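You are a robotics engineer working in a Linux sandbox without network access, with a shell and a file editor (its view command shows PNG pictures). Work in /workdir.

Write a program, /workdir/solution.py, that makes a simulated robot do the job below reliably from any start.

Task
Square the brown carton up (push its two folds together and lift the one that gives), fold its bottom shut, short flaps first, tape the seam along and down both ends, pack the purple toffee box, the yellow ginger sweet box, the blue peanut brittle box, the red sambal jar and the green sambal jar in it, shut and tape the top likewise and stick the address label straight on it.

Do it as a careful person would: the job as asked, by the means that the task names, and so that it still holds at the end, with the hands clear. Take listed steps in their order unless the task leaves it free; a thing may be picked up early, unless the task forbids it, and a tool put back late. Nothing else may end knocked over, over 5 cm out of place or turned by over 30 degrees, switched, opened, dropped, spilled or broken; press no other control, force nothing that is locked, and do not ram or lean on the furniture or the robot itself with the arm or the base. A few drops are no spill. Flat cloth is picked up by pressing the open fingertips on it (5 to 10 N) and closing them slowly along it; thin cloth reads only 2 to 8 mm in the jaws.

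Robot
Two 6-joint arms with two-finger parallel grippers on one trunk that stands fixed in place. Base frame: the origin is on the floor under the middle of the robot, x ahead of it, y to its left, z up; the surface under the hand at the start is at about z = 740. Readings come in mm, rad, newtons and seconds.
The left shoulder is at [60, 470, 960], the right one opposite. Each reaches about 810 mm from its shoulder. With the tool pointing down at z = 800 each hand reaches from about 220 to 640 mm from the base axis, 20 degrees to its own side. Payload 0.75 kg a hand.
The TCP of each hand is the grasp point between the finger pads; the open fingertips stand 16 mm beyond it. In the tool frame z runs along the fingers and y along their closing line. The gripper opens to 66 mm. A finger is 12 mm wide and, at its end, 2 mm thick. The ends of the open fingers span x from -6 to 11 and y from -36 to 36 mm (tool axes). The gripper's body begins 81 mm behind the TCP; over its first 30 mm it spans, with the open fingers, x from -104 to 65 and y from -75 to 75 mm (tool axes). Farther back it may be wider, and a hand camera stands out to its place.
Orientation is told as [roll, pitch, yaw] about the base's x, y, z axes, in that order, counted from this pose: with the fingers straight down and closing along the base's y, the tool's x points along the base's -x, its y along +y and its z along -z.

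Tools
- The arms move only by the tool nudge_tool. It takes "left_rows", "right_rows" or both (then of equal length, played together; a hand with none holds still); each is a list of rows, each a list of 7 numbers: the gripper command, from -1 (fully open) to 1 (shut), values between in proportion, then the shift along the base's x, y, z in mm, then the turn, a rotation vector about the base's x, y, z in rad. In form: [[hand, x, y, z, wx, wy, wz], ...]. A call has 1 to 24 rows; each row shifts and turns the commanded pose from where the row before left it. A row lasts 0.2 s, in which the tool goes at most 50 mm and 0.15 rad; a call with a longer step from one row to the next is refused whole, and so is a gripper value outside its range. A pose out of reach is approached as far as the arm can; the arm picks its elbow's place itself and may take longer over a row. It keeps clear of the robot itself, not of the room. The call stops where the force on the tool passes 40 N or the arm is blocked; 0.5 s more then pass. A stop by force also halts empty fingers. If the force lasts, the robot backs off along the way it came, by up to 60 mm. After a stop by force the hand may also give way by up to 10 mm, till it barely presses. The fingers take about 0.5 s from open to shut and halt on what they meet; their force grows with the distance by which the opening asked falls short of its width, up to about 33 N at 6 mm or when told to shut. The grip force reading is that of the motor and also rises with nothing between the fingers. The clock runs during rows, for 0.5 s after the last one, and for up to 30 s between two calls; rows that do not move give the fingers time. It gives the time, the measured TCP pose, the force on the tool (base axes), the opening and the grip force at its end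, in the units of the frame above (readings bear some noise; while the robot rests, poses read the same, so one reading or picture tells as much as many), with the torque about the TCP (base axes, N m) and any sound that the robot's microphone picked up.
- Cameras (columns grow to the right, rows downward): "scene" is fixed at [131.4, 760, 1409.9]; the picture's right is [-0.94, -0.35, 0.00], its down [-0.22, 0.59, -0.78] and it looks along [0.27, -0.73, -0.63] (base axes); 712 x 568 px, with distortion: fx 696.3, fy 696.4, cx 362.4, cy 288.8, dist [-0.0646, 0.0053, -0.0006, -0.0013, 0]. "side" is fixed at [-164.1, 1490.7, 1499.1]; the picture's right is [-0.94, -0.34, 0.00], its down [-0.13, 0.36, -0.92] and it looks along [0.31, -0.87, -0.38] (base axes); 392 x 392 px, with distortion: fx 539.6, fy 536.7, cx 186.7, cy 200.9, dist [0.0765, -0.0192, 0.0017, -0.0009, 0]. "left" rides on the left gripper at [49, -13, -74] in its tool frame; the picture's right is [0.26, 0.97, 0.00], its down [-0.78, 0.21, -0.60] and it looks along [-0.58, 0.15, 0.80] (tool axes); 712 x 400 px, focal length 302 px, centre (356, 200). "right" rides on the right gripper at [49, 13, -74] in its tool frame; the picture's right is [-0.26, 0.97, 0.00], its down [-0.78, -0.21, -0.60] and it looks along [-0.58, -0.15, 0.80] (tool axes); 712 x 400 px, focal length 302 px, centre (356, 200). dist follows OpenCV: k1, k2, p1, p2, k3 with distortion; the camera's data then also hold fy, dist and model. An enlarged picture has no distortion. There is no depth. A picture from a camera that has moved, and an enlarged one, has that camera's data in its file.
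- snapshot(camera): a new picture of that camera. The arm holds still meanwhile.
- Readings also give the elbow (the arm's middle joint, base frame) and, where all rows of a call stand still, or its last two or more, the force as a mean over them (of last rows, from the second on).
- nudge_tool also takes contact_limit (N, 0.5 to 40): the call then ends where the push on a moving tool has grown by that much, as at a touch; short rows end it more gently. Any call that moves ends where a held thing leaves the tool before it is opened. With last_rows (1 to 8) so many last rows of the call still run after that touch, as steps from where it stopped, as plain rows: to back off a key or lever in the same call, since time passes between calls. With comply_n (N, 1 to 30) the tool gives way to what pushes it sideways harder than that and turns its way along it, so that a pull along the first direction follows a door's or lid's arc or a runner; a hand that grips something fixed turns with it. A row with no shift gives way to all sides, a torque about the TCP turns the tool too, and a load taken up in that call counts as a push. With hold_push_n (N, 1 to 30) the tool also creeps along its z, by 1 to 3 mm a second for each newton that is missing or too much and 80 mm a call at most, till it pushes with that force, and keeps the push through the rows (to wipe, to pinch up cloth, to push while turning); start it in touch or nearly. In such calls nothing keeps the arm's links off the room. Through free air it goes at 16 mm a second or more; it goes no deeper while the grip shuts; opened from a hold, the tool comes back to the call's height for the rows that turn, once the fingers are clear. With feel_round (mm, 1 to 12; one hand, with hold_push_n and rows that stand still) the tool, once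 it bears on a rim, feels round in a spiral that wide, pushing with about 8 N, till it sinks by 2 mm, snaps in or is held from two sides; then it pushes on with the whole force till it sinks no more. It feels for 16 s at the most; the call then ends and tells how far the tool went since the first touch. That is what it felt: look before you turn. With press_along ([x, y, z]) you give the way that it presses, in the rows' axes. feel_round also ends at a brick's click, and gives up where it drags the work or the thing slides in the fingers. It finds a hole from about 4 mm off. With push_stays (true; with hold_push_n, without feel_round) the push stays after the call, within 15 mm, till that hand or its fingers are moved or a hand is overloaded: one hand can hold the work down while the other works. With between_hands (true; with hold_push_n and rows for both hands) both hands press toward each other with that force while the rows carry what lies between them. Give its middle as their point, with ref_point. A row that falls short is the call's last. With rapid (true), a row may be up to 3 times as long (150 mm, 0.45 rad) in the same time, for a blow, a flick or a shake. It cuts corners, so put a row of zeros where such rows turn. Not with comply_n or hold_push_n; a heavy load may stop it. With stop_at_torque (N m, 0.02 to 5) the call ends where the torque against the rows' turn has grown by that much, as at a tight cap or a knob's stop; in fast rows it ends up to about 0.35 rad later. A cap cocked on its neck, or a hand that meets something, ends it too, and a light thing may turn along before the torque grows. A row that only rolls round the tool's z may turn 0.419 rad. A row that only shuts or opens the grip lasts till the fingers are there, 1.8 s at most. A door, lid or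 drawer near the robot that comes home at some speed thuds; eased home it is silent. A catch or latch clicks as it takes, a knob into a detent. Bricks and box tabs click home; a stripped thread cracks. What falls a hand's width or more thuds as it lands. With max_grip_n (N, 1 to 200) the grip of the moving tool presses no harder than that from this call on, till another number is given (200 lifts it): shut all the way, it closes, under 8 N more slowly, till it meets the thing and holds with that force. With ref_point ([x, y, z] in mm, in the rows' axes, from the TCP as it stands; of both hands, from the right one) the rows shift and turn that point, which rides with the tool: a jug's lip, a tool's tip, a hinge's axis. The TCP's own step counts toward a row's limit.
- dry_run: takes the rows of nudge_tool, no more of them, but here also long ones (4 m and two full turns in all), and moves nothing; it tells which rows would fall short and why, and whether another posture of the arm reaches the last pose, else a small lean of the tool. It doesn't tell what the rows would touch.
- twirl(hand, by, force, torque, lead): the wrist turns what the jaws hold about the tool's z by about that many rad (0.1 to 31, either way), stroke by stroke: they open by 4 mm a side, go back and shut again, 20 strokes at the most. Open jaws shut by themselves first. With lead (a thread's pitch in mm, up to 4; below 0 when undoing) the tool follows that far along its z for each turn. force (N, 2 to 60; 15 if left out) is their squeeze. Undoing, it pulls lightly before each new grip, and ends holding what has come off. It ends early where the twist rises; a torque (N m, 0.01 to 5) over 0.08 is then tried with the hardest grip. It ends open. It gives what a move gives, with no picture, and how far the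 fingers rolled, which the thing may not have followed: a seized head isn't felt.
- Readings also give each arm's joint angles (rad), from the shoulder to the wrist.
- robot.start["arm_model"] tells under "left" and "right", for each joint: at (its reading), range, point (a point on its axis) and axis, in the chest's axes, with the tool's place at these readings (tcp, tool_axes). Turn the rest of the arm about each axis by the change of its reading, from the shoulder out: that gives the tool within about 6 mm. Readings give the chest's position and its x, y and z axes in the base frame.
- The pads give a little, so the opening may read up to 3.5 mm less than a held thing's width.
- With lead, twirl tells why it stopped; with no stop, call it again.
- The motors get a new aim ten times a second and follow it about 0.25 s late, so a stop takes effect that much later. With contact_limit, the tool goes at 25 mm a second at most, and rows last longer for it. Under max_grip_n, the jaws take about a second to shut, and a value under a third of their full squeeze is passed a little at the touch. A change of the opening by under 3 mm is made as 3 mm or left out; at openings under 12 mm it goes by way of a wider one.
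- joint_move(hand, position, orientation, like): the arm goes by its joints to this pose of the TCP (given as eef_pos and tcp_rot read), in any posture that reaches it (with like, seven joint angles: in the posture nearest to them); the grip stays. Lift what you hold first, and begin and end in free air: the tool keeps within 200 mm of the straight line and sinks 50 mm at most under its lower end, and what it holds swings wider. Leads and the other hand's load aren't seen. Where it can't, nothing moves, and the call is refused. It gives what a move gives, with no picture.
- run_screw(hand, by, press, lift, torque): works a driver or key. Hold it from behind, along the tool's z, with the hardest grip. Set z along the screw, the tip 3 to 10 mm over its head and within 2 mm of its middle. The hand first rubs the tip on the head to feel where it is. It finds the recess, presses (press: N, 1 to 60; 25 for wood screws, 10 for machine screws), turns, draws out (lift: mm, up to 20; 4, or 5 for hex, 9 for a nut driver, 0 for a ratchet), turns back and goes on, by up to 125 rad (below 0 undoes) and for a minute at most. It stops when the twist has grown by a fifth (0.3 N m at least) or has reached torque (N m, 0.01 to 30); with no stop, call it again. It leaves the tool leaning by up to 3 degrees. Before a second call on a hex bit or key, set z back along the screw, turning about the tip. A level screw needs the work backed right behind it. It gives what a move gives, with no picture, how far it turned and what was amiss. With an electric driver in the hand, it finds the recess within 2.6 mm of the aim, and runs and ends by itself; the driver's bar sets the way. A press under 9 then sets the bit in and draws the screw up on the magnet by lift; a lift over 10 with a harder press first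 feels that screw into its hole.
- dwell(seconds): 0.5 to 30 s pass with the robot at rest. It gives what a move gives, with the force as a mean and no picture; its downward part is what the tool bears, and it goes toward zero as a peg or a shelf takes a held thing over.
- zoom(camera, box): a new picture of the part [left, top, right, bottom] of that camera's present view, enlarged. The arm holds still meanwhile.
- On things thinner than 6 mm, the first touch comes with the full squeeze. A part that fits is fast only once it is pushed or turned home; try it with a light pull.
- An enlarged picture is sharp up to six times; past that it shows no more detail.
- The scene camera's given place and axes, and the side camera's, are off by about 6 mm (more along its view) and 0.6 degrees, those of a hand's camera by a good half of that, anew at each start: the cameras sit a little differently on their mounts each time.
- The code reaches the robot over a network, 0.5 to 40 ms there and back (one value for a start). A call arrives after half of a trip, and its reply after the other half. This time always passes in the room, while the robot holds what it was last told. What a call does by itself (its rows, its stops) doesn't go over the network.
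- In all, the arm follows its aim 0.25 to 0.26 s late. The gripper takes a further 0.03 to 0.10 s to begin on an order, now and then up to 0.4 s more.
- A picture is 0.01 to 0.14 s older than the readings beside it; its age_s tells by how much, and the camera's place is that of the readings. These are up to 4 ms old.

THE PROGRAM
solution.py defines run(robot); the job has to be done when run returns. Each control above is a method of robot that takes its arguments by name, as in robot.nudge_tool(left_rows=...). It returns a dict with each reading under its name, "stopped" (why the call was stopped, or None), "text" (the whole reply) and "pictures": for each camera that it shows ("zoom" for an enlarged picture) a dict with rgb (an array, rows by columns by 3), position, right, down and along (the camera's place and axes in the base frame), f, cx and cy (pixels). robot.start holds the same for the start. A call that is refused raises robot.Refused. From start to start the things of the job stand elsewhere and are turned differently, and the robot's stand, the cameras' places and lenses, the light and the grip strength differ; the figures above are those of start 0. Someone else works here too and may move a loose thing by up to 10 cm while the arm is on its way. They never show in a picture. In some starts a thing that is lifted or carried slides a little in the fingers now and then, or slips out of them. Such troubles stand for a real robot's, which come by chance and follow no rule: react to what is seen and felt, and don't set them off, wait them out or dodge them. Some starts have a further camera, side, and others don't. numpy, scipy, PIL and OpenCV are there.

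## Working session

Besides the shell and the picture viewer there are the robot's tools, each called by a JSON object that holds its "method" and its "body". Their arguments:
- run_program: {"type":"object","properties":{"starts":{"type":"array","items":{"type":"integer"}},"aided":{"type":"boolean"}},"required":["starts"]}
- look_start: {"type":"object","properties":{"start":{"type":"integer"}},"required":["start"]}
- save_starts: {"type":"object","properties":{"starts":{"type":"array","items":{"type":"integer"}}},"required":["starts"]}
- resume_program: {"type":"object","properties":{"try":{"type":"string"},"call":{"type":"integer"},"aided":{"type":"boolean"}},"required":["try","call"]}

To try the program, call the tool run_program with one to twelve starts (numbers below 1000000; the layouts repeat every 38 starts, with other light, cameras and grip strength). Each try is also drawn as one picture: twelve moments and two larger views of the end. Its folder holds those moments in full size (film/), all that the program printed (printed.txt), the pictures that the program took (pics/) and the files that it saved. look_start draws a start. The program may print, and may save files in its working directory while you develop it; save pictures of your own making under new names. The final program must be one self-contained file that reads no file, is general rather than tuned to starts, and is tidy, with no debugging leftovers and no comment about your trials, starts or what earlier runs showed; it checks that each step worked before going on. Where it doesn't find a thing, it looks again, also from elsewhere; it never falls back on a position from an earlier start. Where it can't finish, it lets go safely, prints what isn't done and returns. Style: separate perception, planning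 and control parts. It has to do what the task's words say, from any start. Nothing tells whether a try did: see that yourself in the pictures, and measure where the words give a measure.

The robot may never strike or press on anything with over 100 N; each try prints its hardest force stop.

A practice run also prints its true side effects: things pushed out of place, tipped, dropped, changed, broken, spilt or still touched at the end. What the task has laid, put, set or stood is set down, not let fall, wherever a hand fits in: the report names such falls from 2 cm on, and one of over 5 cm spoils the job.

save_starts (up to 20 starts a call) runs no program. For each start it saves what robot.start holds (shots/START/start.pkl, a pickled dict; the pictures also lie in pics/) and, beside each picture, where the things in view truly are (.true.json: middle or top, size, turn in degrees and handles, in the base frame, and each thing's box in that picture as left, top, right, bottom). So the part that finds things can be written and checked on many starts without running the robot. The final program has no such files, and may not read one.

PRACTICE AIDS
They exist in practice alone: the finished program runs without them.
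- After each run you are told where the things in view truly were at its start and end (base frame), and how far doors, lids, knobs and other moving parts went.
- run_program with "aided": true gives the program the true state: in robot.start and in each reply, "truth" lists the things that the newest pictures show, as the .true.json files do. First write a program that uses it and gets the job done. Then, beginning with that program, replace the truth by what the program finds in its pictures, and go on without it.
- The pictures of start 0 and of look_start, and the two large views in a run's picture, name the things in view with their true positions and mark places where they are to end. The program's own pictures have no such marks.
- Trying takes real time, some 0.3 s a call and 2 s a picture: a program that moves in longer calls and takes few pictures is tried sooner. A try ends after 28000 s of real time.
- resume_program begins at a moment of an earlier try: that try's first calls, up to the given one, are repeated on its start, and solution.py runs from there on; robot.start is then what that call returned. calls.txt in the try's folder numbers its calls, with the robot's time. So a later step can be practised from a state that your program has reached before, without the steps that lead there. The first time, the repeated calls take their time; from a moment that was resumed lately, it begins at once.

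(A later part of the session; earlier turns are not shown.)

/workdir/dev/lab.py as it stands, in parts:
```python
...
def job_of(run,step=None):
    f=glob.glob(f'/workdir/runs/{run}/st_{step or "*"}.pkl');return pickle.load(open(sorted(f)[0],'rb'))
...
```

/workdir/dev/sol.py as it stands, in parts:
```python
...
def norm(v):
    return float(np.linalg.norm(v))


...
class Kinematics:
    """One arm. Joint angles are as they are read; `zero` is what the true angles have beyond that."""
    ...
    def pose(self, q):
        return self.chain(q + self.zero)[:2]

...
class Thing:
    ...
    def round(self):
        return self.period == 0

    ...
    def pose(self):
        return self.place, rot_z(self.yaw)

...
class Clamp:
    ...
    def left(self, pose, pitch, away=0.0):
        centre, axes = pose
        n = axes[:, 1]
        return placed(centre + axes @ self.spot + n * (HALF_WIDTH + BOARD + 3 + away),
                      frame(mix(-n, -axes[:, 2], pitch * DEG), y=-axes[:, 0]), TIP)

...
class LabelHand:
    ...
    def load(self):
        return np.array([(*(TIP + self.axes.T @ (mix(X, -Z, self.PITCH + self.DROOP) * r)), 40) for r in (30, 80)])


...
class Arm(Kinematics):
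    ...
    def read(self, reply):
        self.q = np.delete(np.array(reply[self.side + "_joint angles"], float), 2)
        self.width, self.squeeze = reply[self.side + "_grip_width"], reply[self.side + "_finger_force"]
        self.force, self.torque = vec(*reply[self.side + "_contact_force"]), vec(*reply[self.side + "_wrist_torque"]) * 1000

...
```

{"method": "resume_program", "body": {"try": "125_start53", "call": 242, "aided": true}}

```text
start 53: the program ran to its end; ended at 397 s after 71 calls; force stops 0; side effects: paket back bottom is still touched; paket front bottom is still touched; picture: runs/126_start53/film.png
truly, at the start (base frame, mm): brown carton middle [392.0, -96.0, 742.0], turned -87.0 degrees; purple toffee box middle [438.0, 149.0, 756.0], turned -31.0 degrees; brown carton inside top [348.0, -98.0, 828.0], turned -87.0 degrees; yellow ginger sweet box middle [385.0, 343.0, 755.0], turned 85.0 degrees; blue peanut brittle box middle [613.0, 264.0, 757.0], turned -148.0 degrees; red sambal jar middle [255.0, 226.0, 770.0], turned 176.0 degrees; green sambal jar middle [289.0, 107.0, 770.0], turned 88.0 degrees; address label middle [713.0, -378.0, 815.0], turned -56.0 degrees; brown carton left bottom flap middle [301.0, -65.0, 749.0], turned to 0.0 degrees (shut 90.0, open 0.0); brown carton front bottom flap middle [299.0, -101.0, 742.0], turned to 0.0 degrees (shut 90.0, open 0.0); brown carton left wall middle [391.0, -61.0, 749.0], turned to 2.0 degrees (shut 90.0, open 0.0); brown carton left top flap middle [480.0, -56.0, 749.0], turned to 0.0 degrees (shut 90.0, open 0.0); brown carton back bottom flap middle [308.0, -270.0, 752.0], turned to 0.0 degrees (shut 90.0, open 0.0); brown carton front top flap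 middle [486.0, -90.0, 742.0], turned to 0.0 degrees (shut 90.0, open 0.0); brown carton back wall middle [402.0, -265.0, 752.0], turned to 178.0 degrees (shut 90.0, open 0.0); brown carton right bottom flap middle [314.0, -305.0, 745.0], turned to -0.0 degrees (shut 90.0, open 0.0)
truly, at the end (base frame, mm): brown carton middle [330.0, -152.0, 876.0], turned -39.0 degrees; purple toffee box middle [456.0, 477.0, 756.0], turned 0.0 degrees; brown carton inside top [384.0, -84.0, 921.0], turned -39.0 degrees; yellow ginger sweet box middle [379.0, 402.0, 755.0], turned 0.0 degrees; blue peanut brittle box middle [531.0, 371.0, 757.0], turned -90.0 degrees; red sambal jar middle [274.0, 329.0, 770.0], turned -115.0 degrees; green sambal jar middle [289.0, 477.0, 770.0], turned 17.0 degrees; address label middle [713.0, -378.0, 815.0], turned -56.0 degrees; brown carton front bottom flap middle [357.0, -118.0, 926.0], turned to 90.3 degrees (shut 90.0, open 0.0); brown carton left bottom flap middle [324.0, -38.0, 922.0], turned to 91.0 degrees (shut 90.0, open 0.0); brown carton back bottom flap middle [422.0, -47.0, 953.0], turned to 52.5 degrees (shut 90.0, open 0.0); brown carton right bottom flap middle [449.0, -134.0, 923.0], turned to 90.0 degrees (shut 90.0, open 0.0); brown carton left wall middle [292.0, -10.0, 876.0], turned to 87.8 degrees (shut 90.0, open 0.0); brown carton back wall middle [443.0, -20.0, 876.0], turned to 92.2 degrees (shut 90.0, open 0.0); brown carton right wall middle [482.0, -162.0, 876.0], turned to 87.8 degrees (shut 90.0, open 0.0); brown carton front top flap middle [334.0, -147.0, 782.0], turned to 8.0 degrees (shut 90.0, open 0.0)
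truly, parts that move: brown carton left bottom flap turns from 90 (shut) to 0 (open) degrees: 0 at the start, 0 to 150.2 on the way, 91 at the end; brown carton front bottom flap turns from 90 (shut) to 0 (open) degrees: 0 at the start, -2.6 to 90.3 on the way, 90.3 at the end; brown carton left wall turns from 90 (shut) to 0 (open) degrees: 2 at the start, 2 to 135 on the way, 87.8 at the end; brown carton left top flap turns from 90 (shut) to 0 (open) degrees: 0 at the start, 0 to 0 on the way, 0 at the end; brown carton back bottom flap turns from 90 (shut) to 0 (open) degrees: 0 at the start, -2.9 to 52.5 on the way, 52.5 at the end; brown carton front top flap turns from 90 (shut) to 0 (open) degrees: 0 at the start, -0.1 to 8 on the way, 8 at the end; brown carton back wall turns from 90 (shut) to 0 (open) degrees: 178 at the start, 45 to 178 on the way, 92.2 at the end; brown carton right bottom flap turns from 90 (shut) to 0 (open) degrees: -0 at the start, -0 to 145.7 on the way, 90 at the end
```

```bash
cd /workdir; tail -18 runs/126_start53/log.txt | cut -c1-170
```

```text
   M[395 -70 876] yaw-43 cor90 up[86 86  0  0] lo[0 0 0 0] sh0.99 | T[336, -138, 876] -41/90 w88,88 B 91 88 -1 -2 T 0~ 0 0~ 0~
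  take L[-60  85 117]m[ 0 -2 -3]F[1 0 1] R[-24 -84 115]m[-1  0 -1]F[0 0 1] T[336, -138, 876] -41/90 w88,88 B 91 88 -1 -2 T 0~ 0~ -0 0~
  15 L[-65  43 113]m[ 4 10  3]F[-5  7  0] R[-20 -54 113]m[-4 -1  0]F[ 2 -6  3] T[338, -142, 876] -39/90 w88,88 B 91 88 17 14 T 0~ 0~ 0 0~
  32 L[-60  37 111]m[-1 -2  0]F[-2  5  6] R[-21 -37 105]m[-3 -2  0]F[ 2 -3  6] T[337, -144, 876] -39/90 w88,88 B 91 88 37 18 T 0~ 0~ 2 0~
  47 L[-59  23 106]m[-3 -3 -5]F[1 4 8] R[-22 -26  93]m[-1  0  4]F[ 3 -1  5] T[336, -145, 876] -39/90 w88,88 B 91 88 54 32 T 0~ 0~ 2 0~
  68 L[-60  23 105]m[-2 -2 -3]F[2 4 7] R[-21 -17  79]m[-1  3  2]F[2 0 5] T[336, -145, 876] -39/90 w88,88 B 91 88 71 33 T 0~ 0~ 2 0~
  88 L[-59  23 105]m[-2 -2 -4]F[1 3 7] R[-23 -12  62]m[2 2 2]F[0 0 5] T[336, -145, 876] -39/90 w88,88 B 91 90 89 33 T 0~ 0~ 2 0~
  90 L[-59  23 105]m[-2 -2 -4]F[1 3 8] R[-24 -11  61]m[4 1 0]F[1 1 4] T[336, -145, 876] -39/90 w88,88 B 91 90 90 33 T 0~ 0~ 2 0~
  ('gap', 29, 28.6) L[-60  22 102]m[-2 -2 -1]F[0 5 7] R[-24 -13  59]m[2 0 0]F[0 1 5] T[335, -146, 876] -39/90 w88,88 B 91 90 90 33 T 0~ 0~ 4 0~
  ('gap', 22, 21.4) L[-61  22 101]m[-1 -2  1]F[1 3 5] R[-24 -16  58]m[1 0 1]F[1 1 5] T[333, -148, 876] -39/90 w88,88 B 91 90 90 31 T 0~ 0~ 5 0~
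  ('gap', 15, 15.0) L[-61  22 101]m[-1 -2  1]F[1 4 6] R[-24 -19  57]m[ 1 -1  0]F[1 2 5] T[332, -149, 876] -39/90 w88,88 B 91 90 90 30 T 0~ 0~ 6 0~
  ('gap', 8, 7.7) L[-61  22 101]m[-1 -2  1]F[0 2 4] R[-24 -21  56]m[ 0 -1  0]F[1 2 6] T[331, -151, 876] -39/90 w88,88 B 91 90 90 29 T 0~ 0~ 7 0~
  pinned L[-61  22 101]m[-1 -2  1]F[1 2 5] R[-25 -22  56]m[1 0 0]F[1 2 6] T[331, -151, 876] -39/90 w88,88 B 91 90 90 28 T 0~ 0~ 8 0~
  52 L[-61  18  98]m[-1 -2  0]F[2 5 9] R[-25 -22  55]m[1 0 0]F[1 1 7] T[330, -152, 876] -39/90 w88,88 B 91 90 90 33 T 0~ 0~ 8 0~
  57 L[-61  14  94]m[-1 -1  0]F[2 4 8] R[-25 -23  55]m[1 0 1]F[1 0 7] T[330, -152, 876] -39/90 w88,88 B 91 90 90 40 T 0~ 0~ 8 0~
  62 L[-61  12  92]m[-1 -1 -2]F[1 3 9] R[-25 -23  55]m[1 0 1]F[2 2 6] T[330, -152, 876] -39/90 w88,88 B 91 90 90 46 T 0~ 0~ 8 0~
  68 L[-62   8  86]m[-1 -1 -3]F[ 1  3 12] R[-25 -23  56]m[1 0 0]F[1 0 6] T[330, -152, 876] -39/90 w88,88 B 91 90 90 52 T 0~ 0~ 8 0~
== then 313
```

```bash
cd /workdir; sed -n '/== shut_bottom/,$p' runs/125_start64/log.txt | cut -c1-200
```

```text
== shut_bottom call 240 sim 296 real 474 T[345, -170, 876] -36/90 w88,88~ B 93 91 90 90 T -0 0~ 6~ -2
   gunfound (26212, 0.94)
   gun 21.8 [-0.6 -1.3  0.8]
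  [251] stopped in row 4 (right hand): the held thing left the tool; the commanded pose is now the measured one 
   gunfound (6392, 0.89)
   gunfound (17531, 0.94)
   gun 21.8 [ 1.6 -1.4  1.7]
   gunfound (25235, 0.94)
   gun 21.8 [-0.2 -0.4  1.6]
   seat 50.62 [-0.7  5.1] 39991.0 0.94
   M[ 401 -100  876] yaw-37 cor90 up[90 90 90 90] lo[0 0 0 0] sh1.00 | T[347, -170, 876] -36/90 w88,88~ B 93 90 86 83 T -0 0~ 6~ -1~
   seam -1.0 0.92 0.45
   roller [5.8 4.7] 1856.0 0.98
   M[ 400 -101  876] yaw-36 cor90 up[90 90 90 90] lo[0 0 0 0] sh0.00 | T[347, -170, 876] -36/90 w88,88~ B 93 90 86 83 T -0 0~ 6~ -1~
  bring R[165  29  82]m[ 0  0 -2] f [-0.8 -1.  -0.3] true[173  28  84] ax[-4 -8] t-17 w22 T[347, -170, 876] -36/90 
  [136   2 -19  35] R[129   1   1]m[ 7 -1  1] f [4.3 1.8 1.7] true[140  -1   2] ax[ 0 -3] t-18 w22 T[348, -171, 876] -36/90 
  [136  13 -19  40] R[127   0  11]m[9 0 2] f [ 4.1  0.6 -0.8] true[139  -1  11] ax[-1 -3] t-18 w22 T[348, -171, 876] -36/90 
  [136  13 -19  48] R[126  -1  12]m[9 1 1] f [4.8 0.8 2. ] true[140  -2  11] ax[ 0 -3] t-17 w22 T[348, -171, 876] -36/90 
  [136  13 -19  55] R[126   0  13]m[10  0  0] f [ 4.7 -0.7  1.9] true[139   0  13] ax[-1 -4] t-18 w22 T[348, -171, 876] -36/90  rip
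  [136  38 -19  40] R[125   0  42]m[10  0 -5] f [ 2.1 -1.4 -0.9] true[139  -1  40] ax[ 0 -4] t-17 w22 T[348, -171, 876] -36/90 
  [136  38 -19  48] R[124   1  43]m[12 -1 -5] f [ 4.1 -1.8  0.4] true[140  -2  40] ax[ 0 -3] t-16 w22 T[348, -171, 876] -36/90  rip
  [136  44 -19  25] R[124   0  46]m[11  0 -2] f [ 1.3 -2.2 -1.3] true[141  -3  43] ax[ 0 -3] t-16 w22 T[348, -170, 876] -36/90 
  [136  69 -12   5] R[121   1  68]m[15 -1  1] f [1.4 2.2 0.9] true[136  -1  67] ax[ 1 -3] t-10 w22 T[348, -170, 876] -36/90 
  [104  70  -5   0] R[115  -1  73]m[-11   1  -3] f [2.5 1.7 2.8] true[127  -4  74] ax[ 0 -3] t-3 w22 T[348, -170, 876] -36/90 
  [104  75  -5   0] R[105   0  79]m[-1  0 -4] f [-0.4 -1.4 -0.8] true[118  -3  80] ax[ 1 -3] t-3 w22 T[348, -170, 876] -36/90 
  [103  65  -3  40] R[108   0  68]m[-5  1 -3] f [0.6 1.1 6.2] true[119  -1  71] ax[ 0 -3] t-1 w22 T[348, -170, 876] -36/90 
  [107  65  -3  60] R[107  -1  69]m[ 0  1 -4] f [-0.9 -0.1  3.7] true[116  -5  70] ax[ 1 -2] t-3 w22 T[348, -170, 876] -36/90 
  [107  65  -3  60] R[108  -1  69]m[-1  1 -4] f [-0.3  0.7  2.9] true[116  -5  70] ax[ 1 -2] t-3 w22 T[348, -170, 876] -36/90 
  [80 65  2 60] R[84 -2 68]m[-4  2 -3] f [1.  2.5 6. ] true[92 -4 70] ax[ 1 -3] t2 w22 T[348, -170, 876] -36/90  rip
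  [45 65  8 60] R[49 -2 68]m[-3  2 -3] f [0.9 2.1 6.9] true[56 -5 70] ax[ 1 -3] t8 w22 T[348, -170, 876] -36/90  rip, rip
  LAG left 75
  [20 65 13 60] R[23 -1 68]m[-3  1 -3] f [0.8 1.3 5.2] true[29 -6 70] ax[ 1 -3] t13 w22 T[350, -168, 876] -36/90  rip
  [-8 65 20 60] R[-5 -2 68]m[-3  2 -3] f [0.4 2.4 7.2] true[ 1 -8 70] ax[ 2 -2] t19 w22 T[350, -167, 876] -36/90  rip
  [-40  65  28  60] R[-37  -1  68]m[-2  1 -3] f [ 0.2 -0.5  7.2] true[-30  -5  70] ax[ 2 -2] t28 w22 T[350, -167, 876] -36/90  rip, rip
  [-75  65  37  60] R[-70  -2  67]m[-5  2 -2] f [ 1.5 -1.   4.7] true[-64  -5  70] ax[ 3 -2] t37 w22 T[350, -167, 876] -36/90  rip, rip
  [-98  65  43  60] R[-95  -1  67]m[-3  1 -2] f [ 1.9 -0.3  5.9] true[-87  -5  70] ax[ 2 -1] t43 w22 T[350, -167, 876] -36/90  rip
  [-111   65   46   60] R[-107   -1   66]m[-4  1 -1] f [ 1.3 -1.2  6.4] true[-99  -5  70] ax[ 2 -1] t46 w22 T[350, -167, 876] -36/90 
  [-132   65   50   40] R[-138   -4   57]m[6 4 8] f [ 0.7 -0.7 -0.4] true[-130   -9   60] ax[ 3 -1] t49 w22 T[350, -167, 876] -36/90  rip
  [-138   45   56    0] R[-140    0   48]m[ 3  0 -3] f [-1.2  0.9  1.4] true[-133   -3   51] ax[ 3 -2] t56 w22 T[350, -167, 876] -36/90 
  LAG left 73
  [-136   44   58   35] R[-135    0   45]m[-1  0 -1] f [-3.5  0.8 -0.2] true[-133   -1   43] ax[ 2 -1] t56 w22 T[350, -167, 876] -35/90  rip
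  [-136   37   58   40] R[-133    0   41]m[-3  0 -4] f [-2.3  0.5 -0.9] true[-133    1   37] ax[ 2 -1] t56 w22 T[350, -167, 876] -35/90 
  [-136   13   58   40] R[-134    1   17]m[-2 -1 -4] f [-4.4  1.1  0.8] true[-133    0   13] ax[ 2 -1] t55 w22 T[350, -166, 876] -35/90  rip
  [-136    2   58   25] R[-133    1    6]m[-2 -1 -4] f [-2.4  0.6  1.3] true[-132    0    3] ax[ 2 -1] t56 w22 T[350, -166, 876] -35/90 
  [352]  heard: snap
  [-240  110   10    0] R[-242    1  110]m[ 2 -1  0] f [ 0.   0.  -1.3] true[-243    1  113] ax[ 0 -3] t6 w22 T[350, -166, 876] -35/90  snap
  [359] stopped in row 2 (right hand): the held thing left the tool; the commanded pose is now the measured one 
  [360] stopped (right hand): the held thing left the tool; the commanded pose is now the measured one 
   gunfound (10548, 0.89)
   gunfound (18525, 0.93)
   gun 21.8 [-1.6  0.5  0.8]
   M[400 -93 876] yaw-35 cor90 up[90 90 90 90] lo[0 0 0 0] sh0.99 | T[350, -166, 876] -35/90 w88,88 B 93 90 87 86 T -0 0 6~ 2~
   tape [27 28 27 27 29 27 27 27 28 28 29 29 29 29 29 29 28 28 28 27 27 27 27 27 26 26 25 25 25 24 23 22 22 21 22 22 22] {-1: array([34., 35., 35., 35.], dtype=float32), 1: array([25., 26., 25., 25.],
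== tape call 389 sim 473 real 770 T[350, -166, 876] -35/90 w88,88 B 93 90 87 86 T -0 0 6~ 2~
  err [-2 -2  4] rot [2 0 1] L [-4 93 -8] [-72  93  -8] R [-44 -88 -13] F [ 2 11  1] [-5 -9  0]
  err [ 1 -8  0] rot [0 0 1] L [-16  94  -4] [-84  94  -2] R [-44 -88 -13] F [ 5  6 -1] [ -4 -11   1]
  err [-3 -8  0] rot [0 0 1] L [-12  96   0] [-80  96   1] R [-44 -87 -14] F [ 3  3 -1] [-2 -7  2]
   M[366  64 876] yaw1 cor90 up[90 90 90 90] lo[0 0 0 0] sh0.98 | T[369, -25, 876] 1/90 w88,88 B 93 90~ 87 86 T -0~ 0~ -1~ 1
  err [ 8 -3 16] rot [0 0 0] L [34 92  5] [-34  91   1] R [ -9 -86 -18] F [-3 10  2] [ -1 -10   0]
  err [ 6 -5 13] rot [ 3 -1 -1] L [35 92  4] [-33  92   1] R [ -9 -86 -18] F [ 0 14  1] [ -1 -14  -6]
  err [ 5 -7 11] rot [-3  0 -3] L [35 97  9] [-33  92   6] R [ -8 -86 -12] F [-1 17  0] [  0 -19  -1]
  err [ 9 -6  6] rot [-10   8  -3] L [38 99 21] [-28  92   7] R [ -4 -87  -9] F [ 1 17 -1] [ -1 -17   1]
  err [26 -6 15] rot [-9 35  1] L [29 93 50] [-24  93   8] R [ -7 -87  14] F [-1 17 -1] [ -2 -17   1]
  err [31 -2 26] rot [-12  81   8] L [-8 80 77] [-17  92  11] R [ -7 -87  14] F [-2 15 -6] [ -1 -15   6]
   hangs -79.85 0.91 [34.6  0.  28.6]
  err [22  0  2] rot [-11  52   1] L [18 90 58] [-21  93   3] R [-19 -87   2] F [ 4 17 -5] [ -1 -17   2]
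  err [30 -4  6] rot [-5 80 -3] L [-19  97  61] [-24  92  -7] R [-24 -87  -5] F [ 1 17  7] [  1 -15   2]
  err [32 -4 48] rot [-4 80 -5] L [-20 101  21] [-23  93 -47] R [-25 -86 -43] F [ 2 17 11] [ -3 -16   6]
   M[400  69 794] yaw-6 cor90 up[0 0 0 0] lo[90 90 90 90] sh0.98 | T[392, -21, 876] -5/90 w88,88 B 91 90~ 87 86 T 0~ 0~ 1~ 2
  err [-8 -3 16] rot [0 0 0] L [49 93  2] [-19  92  -1] R [  5 -86 -16] F [0 8 2] [-3 -8  0]
  err [-10  -3  14] rot [ 3 -1 -1] L [50 92  1] [-18  91  -1] R [  5 -86 -18] F [ 4 13  0] [ -2 -13  -5]
  err [ -2 -11   4] rot [ 1 -1 -5] L [ 49 100   6] [-19  92   3] R [  7 -84 -12] F [-2 18  1] [  5 -15  -2]
  err [ 9 -9 -6] rot [-9 11 -4] L [ 50 102  22] [-15  93   5] R [ 10 -86  -8] F [ 0 17 -1] [  3 -15   0]
  err [18 -7 -4] rot [-12  42   0] L [44 93 46] [-4 94 -2] R [ 14 -87  -4] F [-2 15  0] [  1 -14   0]
  err [ 21 -10  -9] rot [-7 67  2] L [47 92 48] [ 24  93 -16] R [ 19 -86   0] F [-6 18  1] [  4 -16  -2]
   hangs -74.48 0.93 [33.7  0.  -3.6]
  err [-13  -4   7] rot [-2 66 -2] L [42 98 41] [ 19  92 -23] R [ 11 -86  -6] F [ 3 18 -5] [  1 -17   1]
  err [-12  -4   6] rot [-1 66 -1] L [42 98 42] [ 18  93 -22] R [ 10 -85  -7] F [ 0 19  0] [  0 -17   3]
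  err [-10  -3  16] rot [-1 74 -1] L [ 32 101  44] [ 18  93 -22] R [ 10 -85  -8] F [-2 24  7] [ -3 -23  10]
   M[358  70 794] yaw-2 cor90 up[0 0 0 0] lo[90 90 90 90] sh0.98 | T[358, -21, 876] -1/90 w88~,88 B 90 90 87 86 T 0~ 0~ 1~ 1
  err [-7 -3 16] rot [0 0 0] L [48 93  5] [-20  92   1] R [  3 -86 -16] F [-1  8  2] [ -2 -10   1]
  err [-9 -4 14] rot [ 3  0 -1] L [49 91  3] [-19  91   0] R [  2 -86 -16] F [ 2 15  1] [ -1 -14  -5]
  err [ -4 -10   5] rot [ 0 -2 -2] L [51 97  8] [-17  92   5] R [  5 -85 -10] F [-2 16  1] [  1 -17   0]
  err [ 9 -9 -5] rot [-7  0 -3] L [ 52 102  12] [-16  93   7] R [ 10 -86  -6] F [ 0 17  0] [  0 -17   0]
  err [23 -8 -2] rot [-10  30   2] L [49 94 42] [-8 94  5] R [ 12 -86   0] F [-2 17 -2] [ -1 -16   2]
  err [28 -9  2] rot [-7 48  3] L [52 93 45] [10 94 -8] R [ 16 -86   6] F [-4 16  2] [  1 -16  -2]
   hangs -54.3 0.94 [29.4  0.  19.7]
  err [-7 -6  0] rot [ 1 47  3] L [46 92 40] [  3  91 -13] R [  3 -85   0] F [-2 16 -4] [  1 -15   0]
  err [-9 -8  4] rot [ 3 47  5] L [47 92 38] [  4  92 -14] R [  5 -85   0] F [-3 17  2] [  3 -16   2]
  err [ -8 -12  39] rot [ 2 54  5] L [42 95 28] [  7  92 -30] R [ 12 -85 -31] F [-5 20 12] [  2 -19   6]
   M[361  66 794] yaw4 cor90 up[0 0 0 0] lo[90 90 90 90] sh0.98 | T[370, -26, 876] 5/90 w88~,88 B 90 90 87 86 T 0~ 0~ 2~ -1
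  err [-7 -5 16] rot [0 0 0] L [49 93  5] [-19  92   2] R [  6 -86 -16] F [-2 10  2] [ -2 -11   0]
  err [-8 -7 12] rot [ 4  0 -1] L [50 93  4] [-18  92   1] R [  5 -85 -16] F [-1 14  0] [  0 -15  -5]
  err [-5 -6  0] rot [-2  0 -2] L [50 95  7] [-18  92   4] R [  7 -85 -11] F [-1 18  0] [  5 -14  -2]
  err [ 7 -5 -7] rot [-7  0 -3] L [ 53 100  10] [-15  93   5] R [ 13 -86  -7] F [ 0 18 -2] [  3 -15   0]
  err [21 -4  0] rot [-11  19   2] L [52 93 32] [-10  93   6] R [ 15 -87  -3] F [-2 16 -2] [  2 -16   2]
  err [24 -5  2] rot [-8 34  3] L [57 93 32] [ 3 94 -9] R [ 19 -86  -4] F [-4 17  1] [  3 -16  -1]
   hangs -40.6 0.95 [24.   0.  18.1]
  err [-10  -3  11] rot [-1 33  1] L [50 93 26] [ -5  92 -15] R [  5 -85  -9] F [-1 18 -3] [  1 -17  -1]
  err [-9 -3 11] rot [ 1 33  2] L [50 93 26] [ -4  92 -14] R [  5 -85  -8] F [-2 17  0] [  3 -16   0]
  err [-8 -8 38] rot [ 1 41  3] L [46 94 30] [ -2  92 -19] R [ 11 -85 -32] F [-3 23 14] [  0 -19   7]
   M[361  70 794] yaw2 cor90 up[0 0 0 0] lo[90 90 90 90] sh0.98 | T[367, -22, 876] 3/90 w88~,88 B 90 90 86 86 T 0~ 0~ 1~ -1
FAIL Trouble('the carton could not be turned over') @ turn_over:2510
== fail 545
T[367, -22, 876] 3/90 w88~,88 B 90 90 86 86 T 0~ 0~ 1~ -1
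gave up
```

```bash
cd /workdir; for s in 48 50 65 66 68 69 70 71 72 75; do echo $s; sed -n '/== tape call/,/== turn_over/p' runs/125_start$s/log.txt | grep -B6 -m1 hangs | cut -c1-120| sed -n '1p;4p;5p;6p;7p'; grep -c hangs runs/125_start$s/log.txt; done; grep -n "PACK_PLACE\b.*=\|PACK_YAW.*=" src/*.py | head -3
```

```text
48
  err [ 5 -5 16] rot [0 0 1] L [ 30  94 -16] [-38  94 -16] R [ -9 -87 -18] F [1 9 0] [-3 -9  0]
  err [-19  -4   0] rot [2 0 0] L [ 33  93 -18] [-35  93 -17] R [ -1 -87 -14] F [ 0 16  1] [ -1 -16  -1]
  err [-14  -5 -17] rot [3 0 0] L [ 35  93 -20] [-33  93 -20] R [  3 -87 -17] F [-2 16 -3] [ -3 -17   2]
  err [  2  -3 -20] rot [ 0 -1  0] L [ 34  94 -20] [-34  94 -19] R [  4 -86 -22] F [ 1 15 -1] [ -3 -16   0]
   hangs 0.17 0.97 [2.5 0.  0.9]
1
50
  err [ 4  1 16] rot [0 0 0] L [ 30  88 -18] [-38  88 -17] R [ -6 -91 -17] F [-1  9  1] [-2 -9  1]
  err [-18   1  -1] rot [3 0 0] L [ 32  87 -19] [-36  87 -18] R [  1 -90 -13] F [-2 14  1] [ -1 -15   0]
  err [-12   1 -17] rot [ 4  0 -1] L [ 32  87 -21] [-36  87 -20] R [  5 -90 -15] F [-1 15 -2] [ -3 -16   2]
  err [  1   3 -21] rot [ 2  0 -1] L [ 30  87 -22] [-38  87 -22] R [  5 -91 -20] F [-1 14  0] [ -4 -16   1]
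   hangs 2.16 0.98 [3.  0.  5.1]
1
65
  err [ 7 -5 16] rot [0 0 0] L [ 27  94 -16] [-41  94 -15] R [ -5 -85 -16] F [ 0 10  2] [ -3 -12   0]
  err [-12  -7  -1] rot [ 4  0 -1] L [ 32  95 -13] [-36  95 -13] R [  2 -83  -7] F [-1 15  1] [ -3 -16   0]
  err [ -9  -7 -11] rot [4 0 0] L [ 35  95 -15] [-33  95 -15] R [  2 -83 -11] F [-1 15 -2] [ -3 -17   2]
  err [  2  -5 -16] rot [ 1 -1  0] L [ 34  94 -17] [-34  95 -15] R [  1 -84 -16] F [ 0 14  0] [ -3 -15   0]
   hangs -0.13 0.98 [-0.   0.   3.6]
1
66
  err [-4  2 18] rot [0 0 0] L [ 37  88 -17] [-31  88 -17] R [  4 -91 -18] F [-1  8  1] [-3 -9 -1]
  err [-24   1  -2] rot [3 0 0] L [ 33  87 -25] [-35  87 -24] R [  3 -90 -18] F [-1 15 -1] [ -1 -16   1]
  err [-17   1 -15] rot [ 3  0 -1] L [ 28  87 -24] [-40  88 -23] R [  1 -91 -18] F [-1 15 -3] [ -2 -16   1]
  err [ -5   2 -19] rot [2 0 0] L [ 26  87 -20] [-42  88 -19] R [ -3 -90 -18] F [ 0 16  1] [ -3 -16   0]
   hangs 1.15 0.97 [2.2 0.  3.7]
1
68
  err [ 5  1 16] rot [0 0 1] L [ 31  89 -16] [-37  90 -16] R [ -8 -91 -16] F [-1  9  2] [ -2 -12   0]
  err [-14  -2  -3] rot [5 0 0] L [ 34  91 -14] [-34  91 -13] R [  2 -90  -8] F [-1 17  1] [ -1 -18  -1]
  err [ -6  -2 -15] rot [ 4  0 -2] L [ 37  92 -13] [-31  90 -12] R [  8 -90 -10] F [-2 17 -2] [ -2 -18   2]
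  err [  7   1 -16] rot [ 0  0 -1] L [ 39  91 -15] [-29  90 -14] R [ 10 -91 -16] F [ 0 17  0] [ -4 -18   0]
   hangs -0.39 0.97 [4.8 0.  3.8]
1
69
  err [ 7 -5 16] rot [ 0  0 -1] L [ 27  94 -16] [-41  93 -16] R [ -9 -84 -18] F [0 7 1] [-2 -9 -1]
  err [-10  -3   0] rot [ 2 -1  0] L [ 33  92 -11] [-35  92 -10] R [  1 -84  -5] F [ 0 15  0] [ -2 -16   0]
  err [ -5  -4 -12] rot [3 0 0] L [ 36  92 -11] [-32  93 -11] R [  7 -84  -7] F [ 0 14 -3] [ -2 -15   1]
  err [  6  -3 -14] rot [ 2 -1  1] L [ 39  92 -16] [-29  93 -14] R [  6 -85 -13] F [ 0 14  0] [ -4 -15   1]
   hangs -2.24 0.97 [1.9 0.  6.3]
1
70
  err [ 9 -1 16] rot [0 0 0] L [ 28  91 -16] [-40  91 -16] R [-10 -89 -16] F [ 1 11 -2] [ -3 -12   1]
  err [-13  -1   1] rot [ 3  1 -1] L [ 30  91 -13] [-38  90 -13] R [  0 -89  -5] F [-1 15  2] [ -3 -17  -2]
  err [ -8  -1 -12] rot [ 3  0 -2] L [ 31  91 -12] [-37  90 -12] R [  6 -89  -8] F [ 0 16 -1] [ -3 -19   1]
  err [  5   1 -16] rot [ 1  0 -1] L [ 35  91 -14] [-33  91 -14] R [ 10 -89 -15] F [ 2 16  1] [ -4 -16   0]
   hangs -0.33 0.98 [5.4 0.  2.4]
1
71
  err [ 4  5 16] rot [0 0 1] L [ 32  86 -17] [-36  87 -16] R [ -4 -94 -16] F [-2  8  1] [-3 -9  0]
  err [-18   3   0] rot [ 4  1 -1] L [ 30  86 -19] [-38  86 -19] R [  2 -93 -13] F [-1 15  0] [ -2 -17  -1]
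  err [-14   3 -15] rot [ 3  0 -2] L [ 29  87 -20] [-39  85 -19] R [  4 -93 -16] F [-1 15 -2] [ -3 -18   3]
  err [  0   5 -19] rot [ 1  0 -1] L [ 28  87 -19] [-40  86 -18] R [  2 -93 -20] F [ 1 13  0] [ -4 -16   1]
   hangs 0.75 0.98 [3.9 0.  4.9]
1
72
  err [11  0 16] rot [0 0 0] L [ 26  89 -17] [-42  89 -16] R [-13 -89 -17] F [1 8 1] [ -3 -11   1]
  err [-9  0  0] rot [2 0 0] L [33 89 -9] [-35  89  -8] R [  1 -88  -4] F [ 0 15  0] [  0 -17  -1]
  err [ -3  -1 -14] rot [ 3  0 -1] L [ 39  89 -11] [-29  89 -10] R [  9 -88  -8] F [ 0 17 -2] [ -2 -17   2]
  err [ 11   1 -16] rot [ 1 -1 -1] L [ 42  89 -16] [-26  89 -15] R [ 12 -89 -17] F [ 0 14 -1] [ -2 -16   0]
   hangs -0.81 0.97 [4.1 0.  5.1]
1
75
  err [ 6 -3 16] rot [0 0 2] L [ 32  93 -17] [-36  94 -17] R [ -8 -89 -18] F [-1 10  2] [ -3 -11   1]
  err [-15  -5  -4] rot [ 4  0 -1] L [ 36  93 -16] [-32  93 -15] R [  2 -88 -10] F [ 0 16  1] [ -2 -18  -3]
  err [ -7  -5 -18] rot [ 4  0 -2] L [ 37  94 -17] [-31  92 -17] R [  8 -89 -12] F [-1 17 -2] [ -2 -18   2]
  err [  9  -2 -20] rot [ 0 -1 -1] L [ 40  94 -18] [-28  93 -17] R [ 10 -89 -19] F [ 0 17 -1] [ -4 -18   0]
   hangs 0.62 0.98 [6.9 0.  1.3]
1
src/50_job.py:23:PACK_PLACE, PACK_YAW = vec(370, 70, TABLE), 0.0
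```

```bash
cd /workdir/dev; cat > ta.py <<'E'
from lab import *
import pickle
for run,step in (('125_start64','tape'),('125_start50','tape')):
    j,n,T=job_of(run,step)
    print(run,n,'zero',np.round(j.left.zero/DEG,1),'q',j.left.q)
    R=pickle.load(open(f'/workdir/runs/{run}/rec.pkl','rb'))
    L=[r for r in R if r[0]=='left']
    k=0
    for i,(s,sent,q,F,Tq) in enumerate(L):
        p,A=j.left.pose(q)
        if abs(A[2,2])<0.2 and p[1]>150 and p[1]<200 and k<5:
            k+=1;print(i,np.round(q,2),np.round((sent-q)/DEG,1),p.round(),A[:,2].round(2),F.round())
    for g in j.place.goods: print(g.name,g.place.round(),end=';')
    print()
E
python3 ta.py; ls ../runs/125_start64/pics | grep png | tr '\n' ' ' | tail -c 1300
```

```text
125_start64 389 zero [-0.   0.1  0.1 -1.5  1.7  2. ] q [1.2 0.6 1.  0.  1.5 0.5]
98 [ 1.2  0.2  2.1 -1.6  1.3  0.5] [ 0.4 -0.5  0.2 -0.6  0.3  0.5] [ 386.  184. 1017.] [ 1.   0.2 -0.1] [ 1. -1.  2.]
264 [0.3 0.4 2.3 1.8 1.3 0.2] [-2.6  9.4 -1.3 -1.1  7.3 -7.5] [349. 187. 911.] [-0.  -1.  -0.2] [0. 0. 2.]
265 [0.3 0.4 2.3 1.9 1.2 0.4] [-2.6 10.2 -1.2 -0.2  8.2 -8.4] [349. 187. 890.] [ 0.  -1.  -0.2] [1. 1. 1.]
266 [0.3 0.5 2.3 1.9 1.2 0.4] [-2.6 10.  -1.3 -0.3  8.2 -8.4] [348. 188. 889.] [ 0.  -1.  -0.2] [ 1. -0.  0.]
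267 [0.3 0.6 2.3 1.9 1.4 0.2] [-3.1 10.7 -3.8 -2.1  8.6 -7.7] [354. 195. 876.] [ 0.1 -1.  -0.1] [-2.  1.  2.]
purple toffee box [515. 355. 740.];yellow ginger sweet box [436. 475. 740.];blue peanut brittle box [673. 371. 740.];red sambal jar [395. 385. 740.];green sambal jar [312. 449. 740.];
125_start50 397 zero [-0.4 -0.5  0.1  1.7 -0.2  3.2] q [ 1.2  0.5  1.1 -0.   1.5  0.5]
146 [ 1.2  0.2  2.  -1.6  1.4  0.4] [ 0.1 -0.4  0.2 -1.  -0.2  0.5] [ 387.  196. 1015.] [ 0.9  0.3 -0.1] [-1. -0.  1.]
280 [0.3 0.7 2.1 1.8 1.4 0.3] [ 0.3 -0.7 -0.7 -0.  -0.1  0.6] [367. 176. 857.] [-0.  -1.  -0.1] [-2.  1.  1.]
281 [0.3 0.7 2.1 1.8 1.4 0.3] [ 2.1 -0.7 -0.7 -0.2  0.1  0.2] [367. 174. 857.] [-0.  -1.  -0.1] [-1.  9.  1.]
282 [0.3 0.4 2.2 1.7 1.4 0.5] [ 3.5 -1.7  0.  -0.2 -0.   0.5] [367. 173. 932.] [-0.  -1.  -0.1] [ 3. 14. -2.]
283 [ 0.3  0.4  2.2  1.8  1.4 -0.4] [ 3.6 -1.   0.2  0.8  0.1 -0.6] [369. 175. 934.] [ 0.1 -1.  -0.1] [ 0. 15.  0.]
purple toffee box [515. 355. 740.];yellow ginger sweet box [590. 475. 740.];blue peanut brittle box [455. 475. 740.];red sambal jar [350. 400. 740.];green sambal jar [260. 340. 740.];
ene.png 332_scene.png 335_scene.png 337_scene.png 339_scene.png 341_scene.png 343_scene.png 351_scene.png 353_scene.png 355_scene.png 357_scene.png 359_scene.png 361_scene.png 363_scene.png 365_scene.png 368_scene.png 370_scene.png 372_scene.png 374_scene.png 377_scene.png 391_right.png 392_scene.png 395_right.png 396_scene.png 411_scene.png 412_left.png 413_right.png 421_scene.png 423_scene.png 425_scene.png 430_scene.png 431_left.png 432_right.png 440_scene.png 442_scene.png 444_scene.png 446_scene.png 448_scene.png 450_scene.png 451_scene.png 452_left.png 453_right.png 455_scene.png 457_scene.png 459_scene.png 464_scene.png 465_left.png 466_right.png 474_scene.png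 476_scene.png 478_scene.png 480_scene.png 482_scene.png 484_scene.png 485_scene.png 486_left.png 487_right.png 490_scene.png 492_scene.png 494_scene.png 499_scene.png 500_left.png 501_right.png 509_scene.png 511_scene.png 513_scene.png 515_scene.png 517_scene.png 519_scene.png 520_scene.png 521_left.png 522_right.png 525_scene.png 527_scene.png 529_scene.png 533_scene.png 534_left.png 535_right.png 543_scene.png 545_scene.png 547_scene.png 549_scene.png 551_scene.png 553_scene.png 554_scene.png 555_left.png 556_right.png 559_scene.png 561_scene.png 563_scene.png 567_scene.png 568_left.png 569_right.png 570_scene.png 
```

```bash
cd /workdir/dev; cat > ta.py <<'E'
from lab import *
import pickle
for run in ('125_start64','125_start70'):
    j,n,T=job_of(run,'tape')
    R=pickle.load(open(f'/workdir/runs/{run}/rec.pkl','rb'))
    L=[r for r in R if r[0]=='left'];last=None
    print(run)
    for i,(s,sent,q,F,Tq) in enumerate(L):
        d=j.left.pose(sent)[0]-j.left.pose(q)[0]
        if 160<i<300 and (last is None or norm(d-last)>9 or norm(F-lF)>8): print(i,j.left.pose(q)[0].round(),'lag',d.round(),'F',F.round())
        last=d;lF=F
E
python3 ta.py
```

```text
125_start64
202 [355. -49. 963.] lag [ -4.   7. -12.] F [-0. -1. -1.]
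204 [404. -21. 969.] lag [ -4.   8. -29.] F [-3.  4. -1.]
206 [403. -19. 944.] lag [ -7.  24. -70.] F [ 3. -6. 18.]
223 [424.   6. 998.] lag [ -4.  12. -14.] F [ 1.  0. -2.]
256 [426.  18. 882.] lag [ -3.   7. -22.] F [-2.  2.  1.]
257 [425.  15. 883.] lag [-36. -17. -20.] F [ 2. 11.  1.]
258 [369.  97. 882.] lag [-17.  -3. -16.] F [ 5.  6. -1.]
259 [319. 170. 886.] lag [ -6.   7. -23.] F [ 3.  3. -1.]
262 [ 384.  376. 1101.] lag [ -3.  14. -34.] F [0. 0. 1.]
270 [365. 169. 878.] lag [ -9.   1. -28.] F [-3. 10.  2.]
271 [366. 166. 952.] lag [-19.  -6. -23.] F [ 0. 14.  1.]
276 [389. 181. 947.] lag [-30. -15. -17.] F [ 4. 17. -5.]
277 [387. 179. 902.] lag [-26. -13. -34.] F [ 1. 17.  7.]
278 [386. 181. 861.] lag [-35. -14. -42.] F [ 2. 17. 11.]
279 [375. 202. 847.] lag [ -3.  14. -27.] F [ 1. -0. -2.]
289 [425. 172. 876.] lag [-15.  -5. -28.] F [0. 8. 2.]
290 [427. 170. 950.] lag [-28. -15. -23.] F [ 4. 13.  0.]
291 [379. 169. 955.] lag [-19.  -7. -26.] F [-2. 18.  1.]
294 [372. 169. 955.] lag [ -8.  -2. -29.] F [-6. 18.  1.]
295 [389. 176. 948.] lag [-29. -14. -17.] F [ 2. 18. -4.]
298 [386. 179. 885.] lag [-25. -16. -32.] F [-2. 24.  7.]
299 [381. 199. 880.] lag [ -3.  15. -25.] F [ 2. -1. -2.]
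125_start70
172 [ 354.  -53. 1034.] lag [-5. -3. 27.] F [-0.  0. -2.]
173 [ 393.   33. 1046.] lag [-1.  6. 18.] F [ 3. -3.  1.]
175 [ 387.   31. 1007.] lag [-3. -2.  5.] F [ 0. -0.  2.]
176 [ 359.    4. 1004.] lag [-19. -17.  11.] F [0. 9. 1.]
177 [ 356.   -5. 1001.] lag [-18. -11.   1.] F [0. 5. 5.]
187 [338. -27. 976.] lag [-5.  1. -7.] F [ 2. -1.  7.]
192 [332. -37. 946.] lag [ -6.   7. -29.] F [-2.  4. 20.]
220 [332. -37. 946.] lag [ 0. -1.  3.] F [-1.  3.  8.]
221 [333. -35. 963.] lag [ 1. -3. 26.] F [-0.  0. -2.]
222 [389.  -4. 955.] lag [ 2. -4. 11.] F [-3.  3. -1.]
223 [388.  -6. 944.] lag [-2. -3.  3.] F [1. 1. 3.]
224 [387.  -6. 942.] lag [ -8.   6. -32.] F [ 0.  1. 21.]
233 [388.  -6. 943.] lag [-12.   0. -25.] F [ 2. -0. 16.]
242 [405.  16. 999.] lag [ 0.  0. 24.] F [-1. -1. -1.]
266 [424.  45. 869.] lag [ 2.  0. 11.] F [ 1. -1.  1.]
269 [424.  48. 864.] lag [ 1. -3. 23.] F [ 2. -0. -1.]
272 [410.  25. 872.] lag [-35. -31.  32.] F [ 5.  9. -1.]
273 [367. 104. 870.] lag [-19. -20.  25.] F [ 6. 10. -1.]
274 [324. 172. 872.] lag [ -7. -13.  19.] F [ 2.  9. -1.]
275 [323. 197. 871.] lag [ 2.  1. 14.] F [ 2. -1. -0.]
277 [ 386.  386. 1072.] lag [1. 1. 6.] F [ 0. -1.  0.]
284 [375. 173. 859.] lag [ -9. -14.  18.] F [ 1. 11. -2.]
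285 [374. 173. 930.] lag [-25. -21.  17.] F [ 3. 15. -1.]
293 [371. 202. 809.] lag [ 2.  1. 17.] F [ 1. -0. -2.]
296 [261. 388. 844.] lag [-3.  1.  5.] F [-0.  0.  2.]
```

```bash
cd /workdir/dev; sed -i "s/for run in .*/for run in ('125_start64',):/; s/160<i<300/140<i<204/; s/norm(d-last)>9/norm(d-last)>3/" ta.py; python3 ta.py; sed -n 236,262p ../runs/125_start64/calls.txt | tr '\n' ';'; sed -n '/class Taping/,$p' ../src/44_taping.py; sed -n 1,20p ../src/44_taping.py
```

```text
125_start64
143 [352. -37. 977.] lag [-7.  0. -9.] F [ 2. -1.  7.]
144 [350. -37. 952.] lag [ 1.  6. -9.] F [ 0. -2.  9.]
147 [347. -45. 946.] lag [  0.   5. -12.] F [-1.  2. 13.]
148 [348. -44. 946.] lag [ -3.  11. -29.] F [ 0. -1. 22.]
157 [349. -42. 947.] lag [ -4.   9. -30.] F [-0.  1.  5.]
183 [351. -44. 953.] lag [ -0.  13. -35.] F [-1.  1.  5.]
196 [352. -44. 954.] lag [ -8.  11. -38.] F [ 0. -0.  6.]
202 [355. -49. 963.] lag [ -4.   7. -12.] F [-0. -1. -1.]
203 [352. -50. 992.] lag [ -7.   8. -14.] F [ 0. -0. -2.]
236 288.9 s snapshot;237 292.6 s nudge_tool;238 292.6 s snapshot;239 295.7 s nudge_tool;240 295.7 s snapshot;241 301.1 s nudge_tool;242 303.8 s nudge_tool;243 303.8 s snapshot;244 303.8 s snapshot;245 305.5 s nudge_tool;246 306.4 s nudge_tool;247 307.2 s nudge_tool;248 308.5 s nudge_tool;249 309.5 s dwell;250 311.4 s nudge_tool;251 313.2 s nudge_tool;252 313.9 s joint_move;253 315.2 s nudge_tool;254 317.1 s nudge_tool;255 319.6 s dwell;256 321.8 s nudge_tool;257 322.8 s dwell;258 322.8 s snapshot;259 322.9 s snapshot;260 327.8 s nudge_tool;261 327.8 s snapshot;262 327.8 s snapshot;class Taping:
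    """One pass of the tape gun: up the far wall (face 1), along the top (0) and down the near wall (-1).

    The left hand holds the carton down, and so also tells when it slides. A spot is (along, up, tilt of the gun).
    """

    HOLD, WALL, OVER = 17, END + ROLLER_RADIUS, TOP + ROLLER_RADIUS

    def __init__(self, rig, carton, hand, bare):
        self.rig, self.carton, self.hand, self.bare = rig, carton, hand, bare
        self.held_at = rig.left.where

    def move(self, spots, pace, push=None, learn=False):
        """Returns where the roller has got to in the carton's frame."""
        left, right, carton = self.rig.left, self.rig.right, self.carton
        carton.centre, self.held_at = carton.centre + flat(left.where - self.held_at), left.where
        self.rig.follow({right: [self.hand.rolling(carton, *spot) for spot in spots]}, pace, push and {right: push}, learn=learn)
        DEV.tp(spots[-1] + (push[1] * 10 if push else 0,))
        return (right.where - carton.centre) @ carton.axes

    def back_up(self, face):
        """The left hand leans against the push that is to come."""
        left = self.rig.left
        self.rig.follow({left: [left.aim]}, push={left: (-Z, self.HOLD)}, brace={left: self.carton.axes[:, 0] * face * 3.5}, learn=False)

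    def on_top(self, stops, newtons=6.0):
        for along in stops:
            spot = along, self.OVER, np.interp(along, (-112, 25, 110), (46, 12, -4))
            if self.move([spot], 7, (-Z, newtons), True)[2] < self.OVER - 15:
                raise Astray("the roller has run off the top")

    def on_wall(self, face, heights, tilt):
        """Where the wall is bare, it is pressed harder until tape is heard to come off the roll."""
        rig, inward, before = self.rig, -self.carton.axes[:, 0] * face, self.rig.heard.count("rip")
        rig.right.depth = 2.0

        def press(up, newtons):
            if self.move([(face * self.WALL, up, tilt)], 7, (inward, newtons), True)[0] * face < self.WALL - 32:
                raise Astray("the roller has run off the wall")

        press(heights[0], 3.5)
        for count, up in enumerate(heights[1:-1], 1):
            for newtons in (4.0, 4.8, 5.5, 6.2, 7.0):
                press(up, newtons)
                if newtons > 5 and face not in self.bare or rig.heard.count("rip") >= before + count:
                    break
            rig.right.effort = min(rig.right.effort, 0.0)
        press(heights[-1], 2.5)

    def run(self):
        rig, left = self.rig, self.rig.left
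        self.back_up(1)
        rig.line({rig.right: self.hand.rolling(self.carton, self.WALL + 14, 2, -18)}, 15)
        rig.settle(rig.right, within=3, tries=2)
        self.on_wall(1, (2, 13, 38, 44), -19)
        self.move([(self.WALL, self.OVER + 4, -12)], 7, (-self.carton.axes[:, 0], 0.5))
        for more in (5, 10, 16):
            if self.move([(END - 20, self.OVER + more, -5)], 10)[0] < END - 10:
                break
        self.back_up(0)
        self.on_top([END - 21], 4.0)
        self.on_top([END - 17, END - 17, 80, 45])
        if left.width > 10:
            rig.follow({left: [left.aim]})
            rig.line({left: shifted(left.aim, Z * 25)}, 10)
            left.open_to(0)
            press_beside_seam(rig, self.carton)
            self.held_at = left.where
        self.on_top([20, -8, -40, -75, -98, -111])
        self.move([(-END - 8, self.OVER, 50)], 7, (-Z, 4.0))
        for more in (2, 7, 13):
            if self.move([(-self.WALL - more, TOP + 4, 53), (-self.WALL - more, TOP - 8, 56)], 10)[2] < TOP - 2:
                break
        self.back_up(-1)
        self.on_wall(-1, (44, 37, 13, 2), 58)
        self.move([(-155, 4, 50), (-185, 10, 35), (-215, 25, 22), (-235, 55, 12), (-240, 110, 10)], 10)
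        rig.follow({left: [left.now, shifted(left.now, Z * 20), shifted(left.now, Z * 60 + self.carton.axes[:, 1] * 30)]}, 15, learn=False)

    def lift(self):
        """Takes the gun off the carton, wherever it is."""
        right, carton = self.rig.right, self.carton
        along = (right.where - carton.centre) @ carton.axes[:, 0]
        away = shifted(right.now, carton.axes[:, 0] * 30 * np.sign(along) * (abs(along) > 90))
        self.rig.follow({right: [away, shifted(away, Z * (carton.centre[2] + 110 - right.where[2]))]}, 12, learn=False)


def press_beside_seam(rig, carton):
    rig.line({rig.left: shifted(anchor_pose(carton), Z * 12)})
    rig.line({rig.left: anchor_pose(carton)}, 10)
    rig.press({rig.left: (-Z, Taping.HOLD)}, 2)


class Taping:
    """One pass of the tape gun: up the far wall (face 1), along the top (0) and down the near wall (-1).

    The left hand holds the carton down, and so also tells when it slides. A spot is (along, up, tilt of the gun).
    """

    HOLD, WALL, OVER = 17, END + ROLLER_RADIUS, TOP + ROLLER_RADIUS

    def __init__(self, rig, carton, hand, bare):
        self.rig, self.carton, self.hand, self.bare = rig, carton, hand, bare
        self.held_at = rig.left.where

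    def move(self, spots, pace, push=None, learn=False):
        """Returns where the roller has got to in the carton's frame."""
```

```bash
cd /workdir/dev; grep -l "right hand): the held" ../runs/1[12]*/log.txt | while read f; do echo $f $(grep "hand): the held" $f | grep -o "^  \[[0-9]*\]" | tr -d '\n '); done; cat > ta.py <<'E'
from lab import *
import pickle,re,sys,glob
for f in sorted(glob.glob('/workdir/runs/1[12]*/log.txt')):
    t=open(f).read();run=f.split('/')[-2]
    if 'the held' not in t or '== survey' not in t: continue
    calls=[l.split() for l in open(f.replace('log','calls'))];moves=[int(c[0]) for c in calls if c[-1] not in('snapshot','zoom')]
    try: R=pickle.load(open(f'/workdir/runs/{run}/rec.pkl','rb'))
    except Exception: continue
    for m in re.finditer(r'\[(\d+)\] stopped.*\((\w+) hand\): the held',t):
        n=int(m[1]);side='left' if m[2]=='right' else 'right';L=[r for r in R if r[0]==side];K=sol.Kinematics(side)
        i=moves.index(n)
        if i+2>=len(L): continue
        print(run,n,'other',side,*[f"{(K.pose(s)[0]-K.pose(q)[0]).round().astype(int)}F{F[2]:.0f}" for _,s,q,F,_ in L[i-2:i+2]])
E
python3 ta.py
```

```text
../runs/117_start39/log.txt [608]
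../runs/117_start53/log.txt [684]
../runs/125_start64/log.txt [251][359][360]
../runs/125_start70/log.txt [374]
117_start39 608 other left [-15  -2 -16]F16 [-15  -2 -16]F16 [-15  -2 -17]F5 [-15  -2 -17]F5
117_start40 67 other right [0 0 7]F0 [0 0 7]F2 [1 0 7]F0 [1 0 7]F-0
117_start42 423 other right [-2 -1  5]F1 [-2 -1  5]F0 [-3 -1  5]F0 [-3 -1  5]F1
117_start42 456 other right [-3 -1  5]F-1 [-3 -1  5]F-1 [-3 -1  5]F1 [-3 -1  5]F1
117_start53 684 other left [ 3 -3 27]F-0 [ 3 -2 25]F-1 [ 3 -2 25]F-1 [ 3 -2 24]F0
125_start53 92 other right [1 1 6]F0 [1 1 6]F1 [1 1 6]F0 [1 1 6]F0
125_start53 134 other right [1 1 7]F-0 [1 1 7]F0 [1 1 7]F-0 [1 1 7]F0
125_start64 251 other left [ -4   9 -29]F23 [ -4   9 -30]F22 [ -4   9 -30]F5 [ -4   9 -30]F4
125_start64 359 other left [ -4  12 -20]F-1 [ -4  12 -20]F-0 [ -4  12 -20]F-1 [ -4  11 -20]F0
125_start64 360 other left [ -4  12 -20]F-0 [ -4  12 -20]F-1 [ -4  11 -20]F0 [ -4  11 -20]F-0
125_start65 67 other right [-1  1  7]F0 [-1  1  7]F1 [-1  1  7]F0 [-1  1  7]F0
125_start70 374 other left [ 0  0 24]F-1 [ 0  1 21]F-1 [ 0  1 19]F-1 [ 0  0 20]F-0
125_start75 511 other right [3 2 6]F-1 [3 2 6]F-1 [3 2 6]F0 [3 2 6]F0
```

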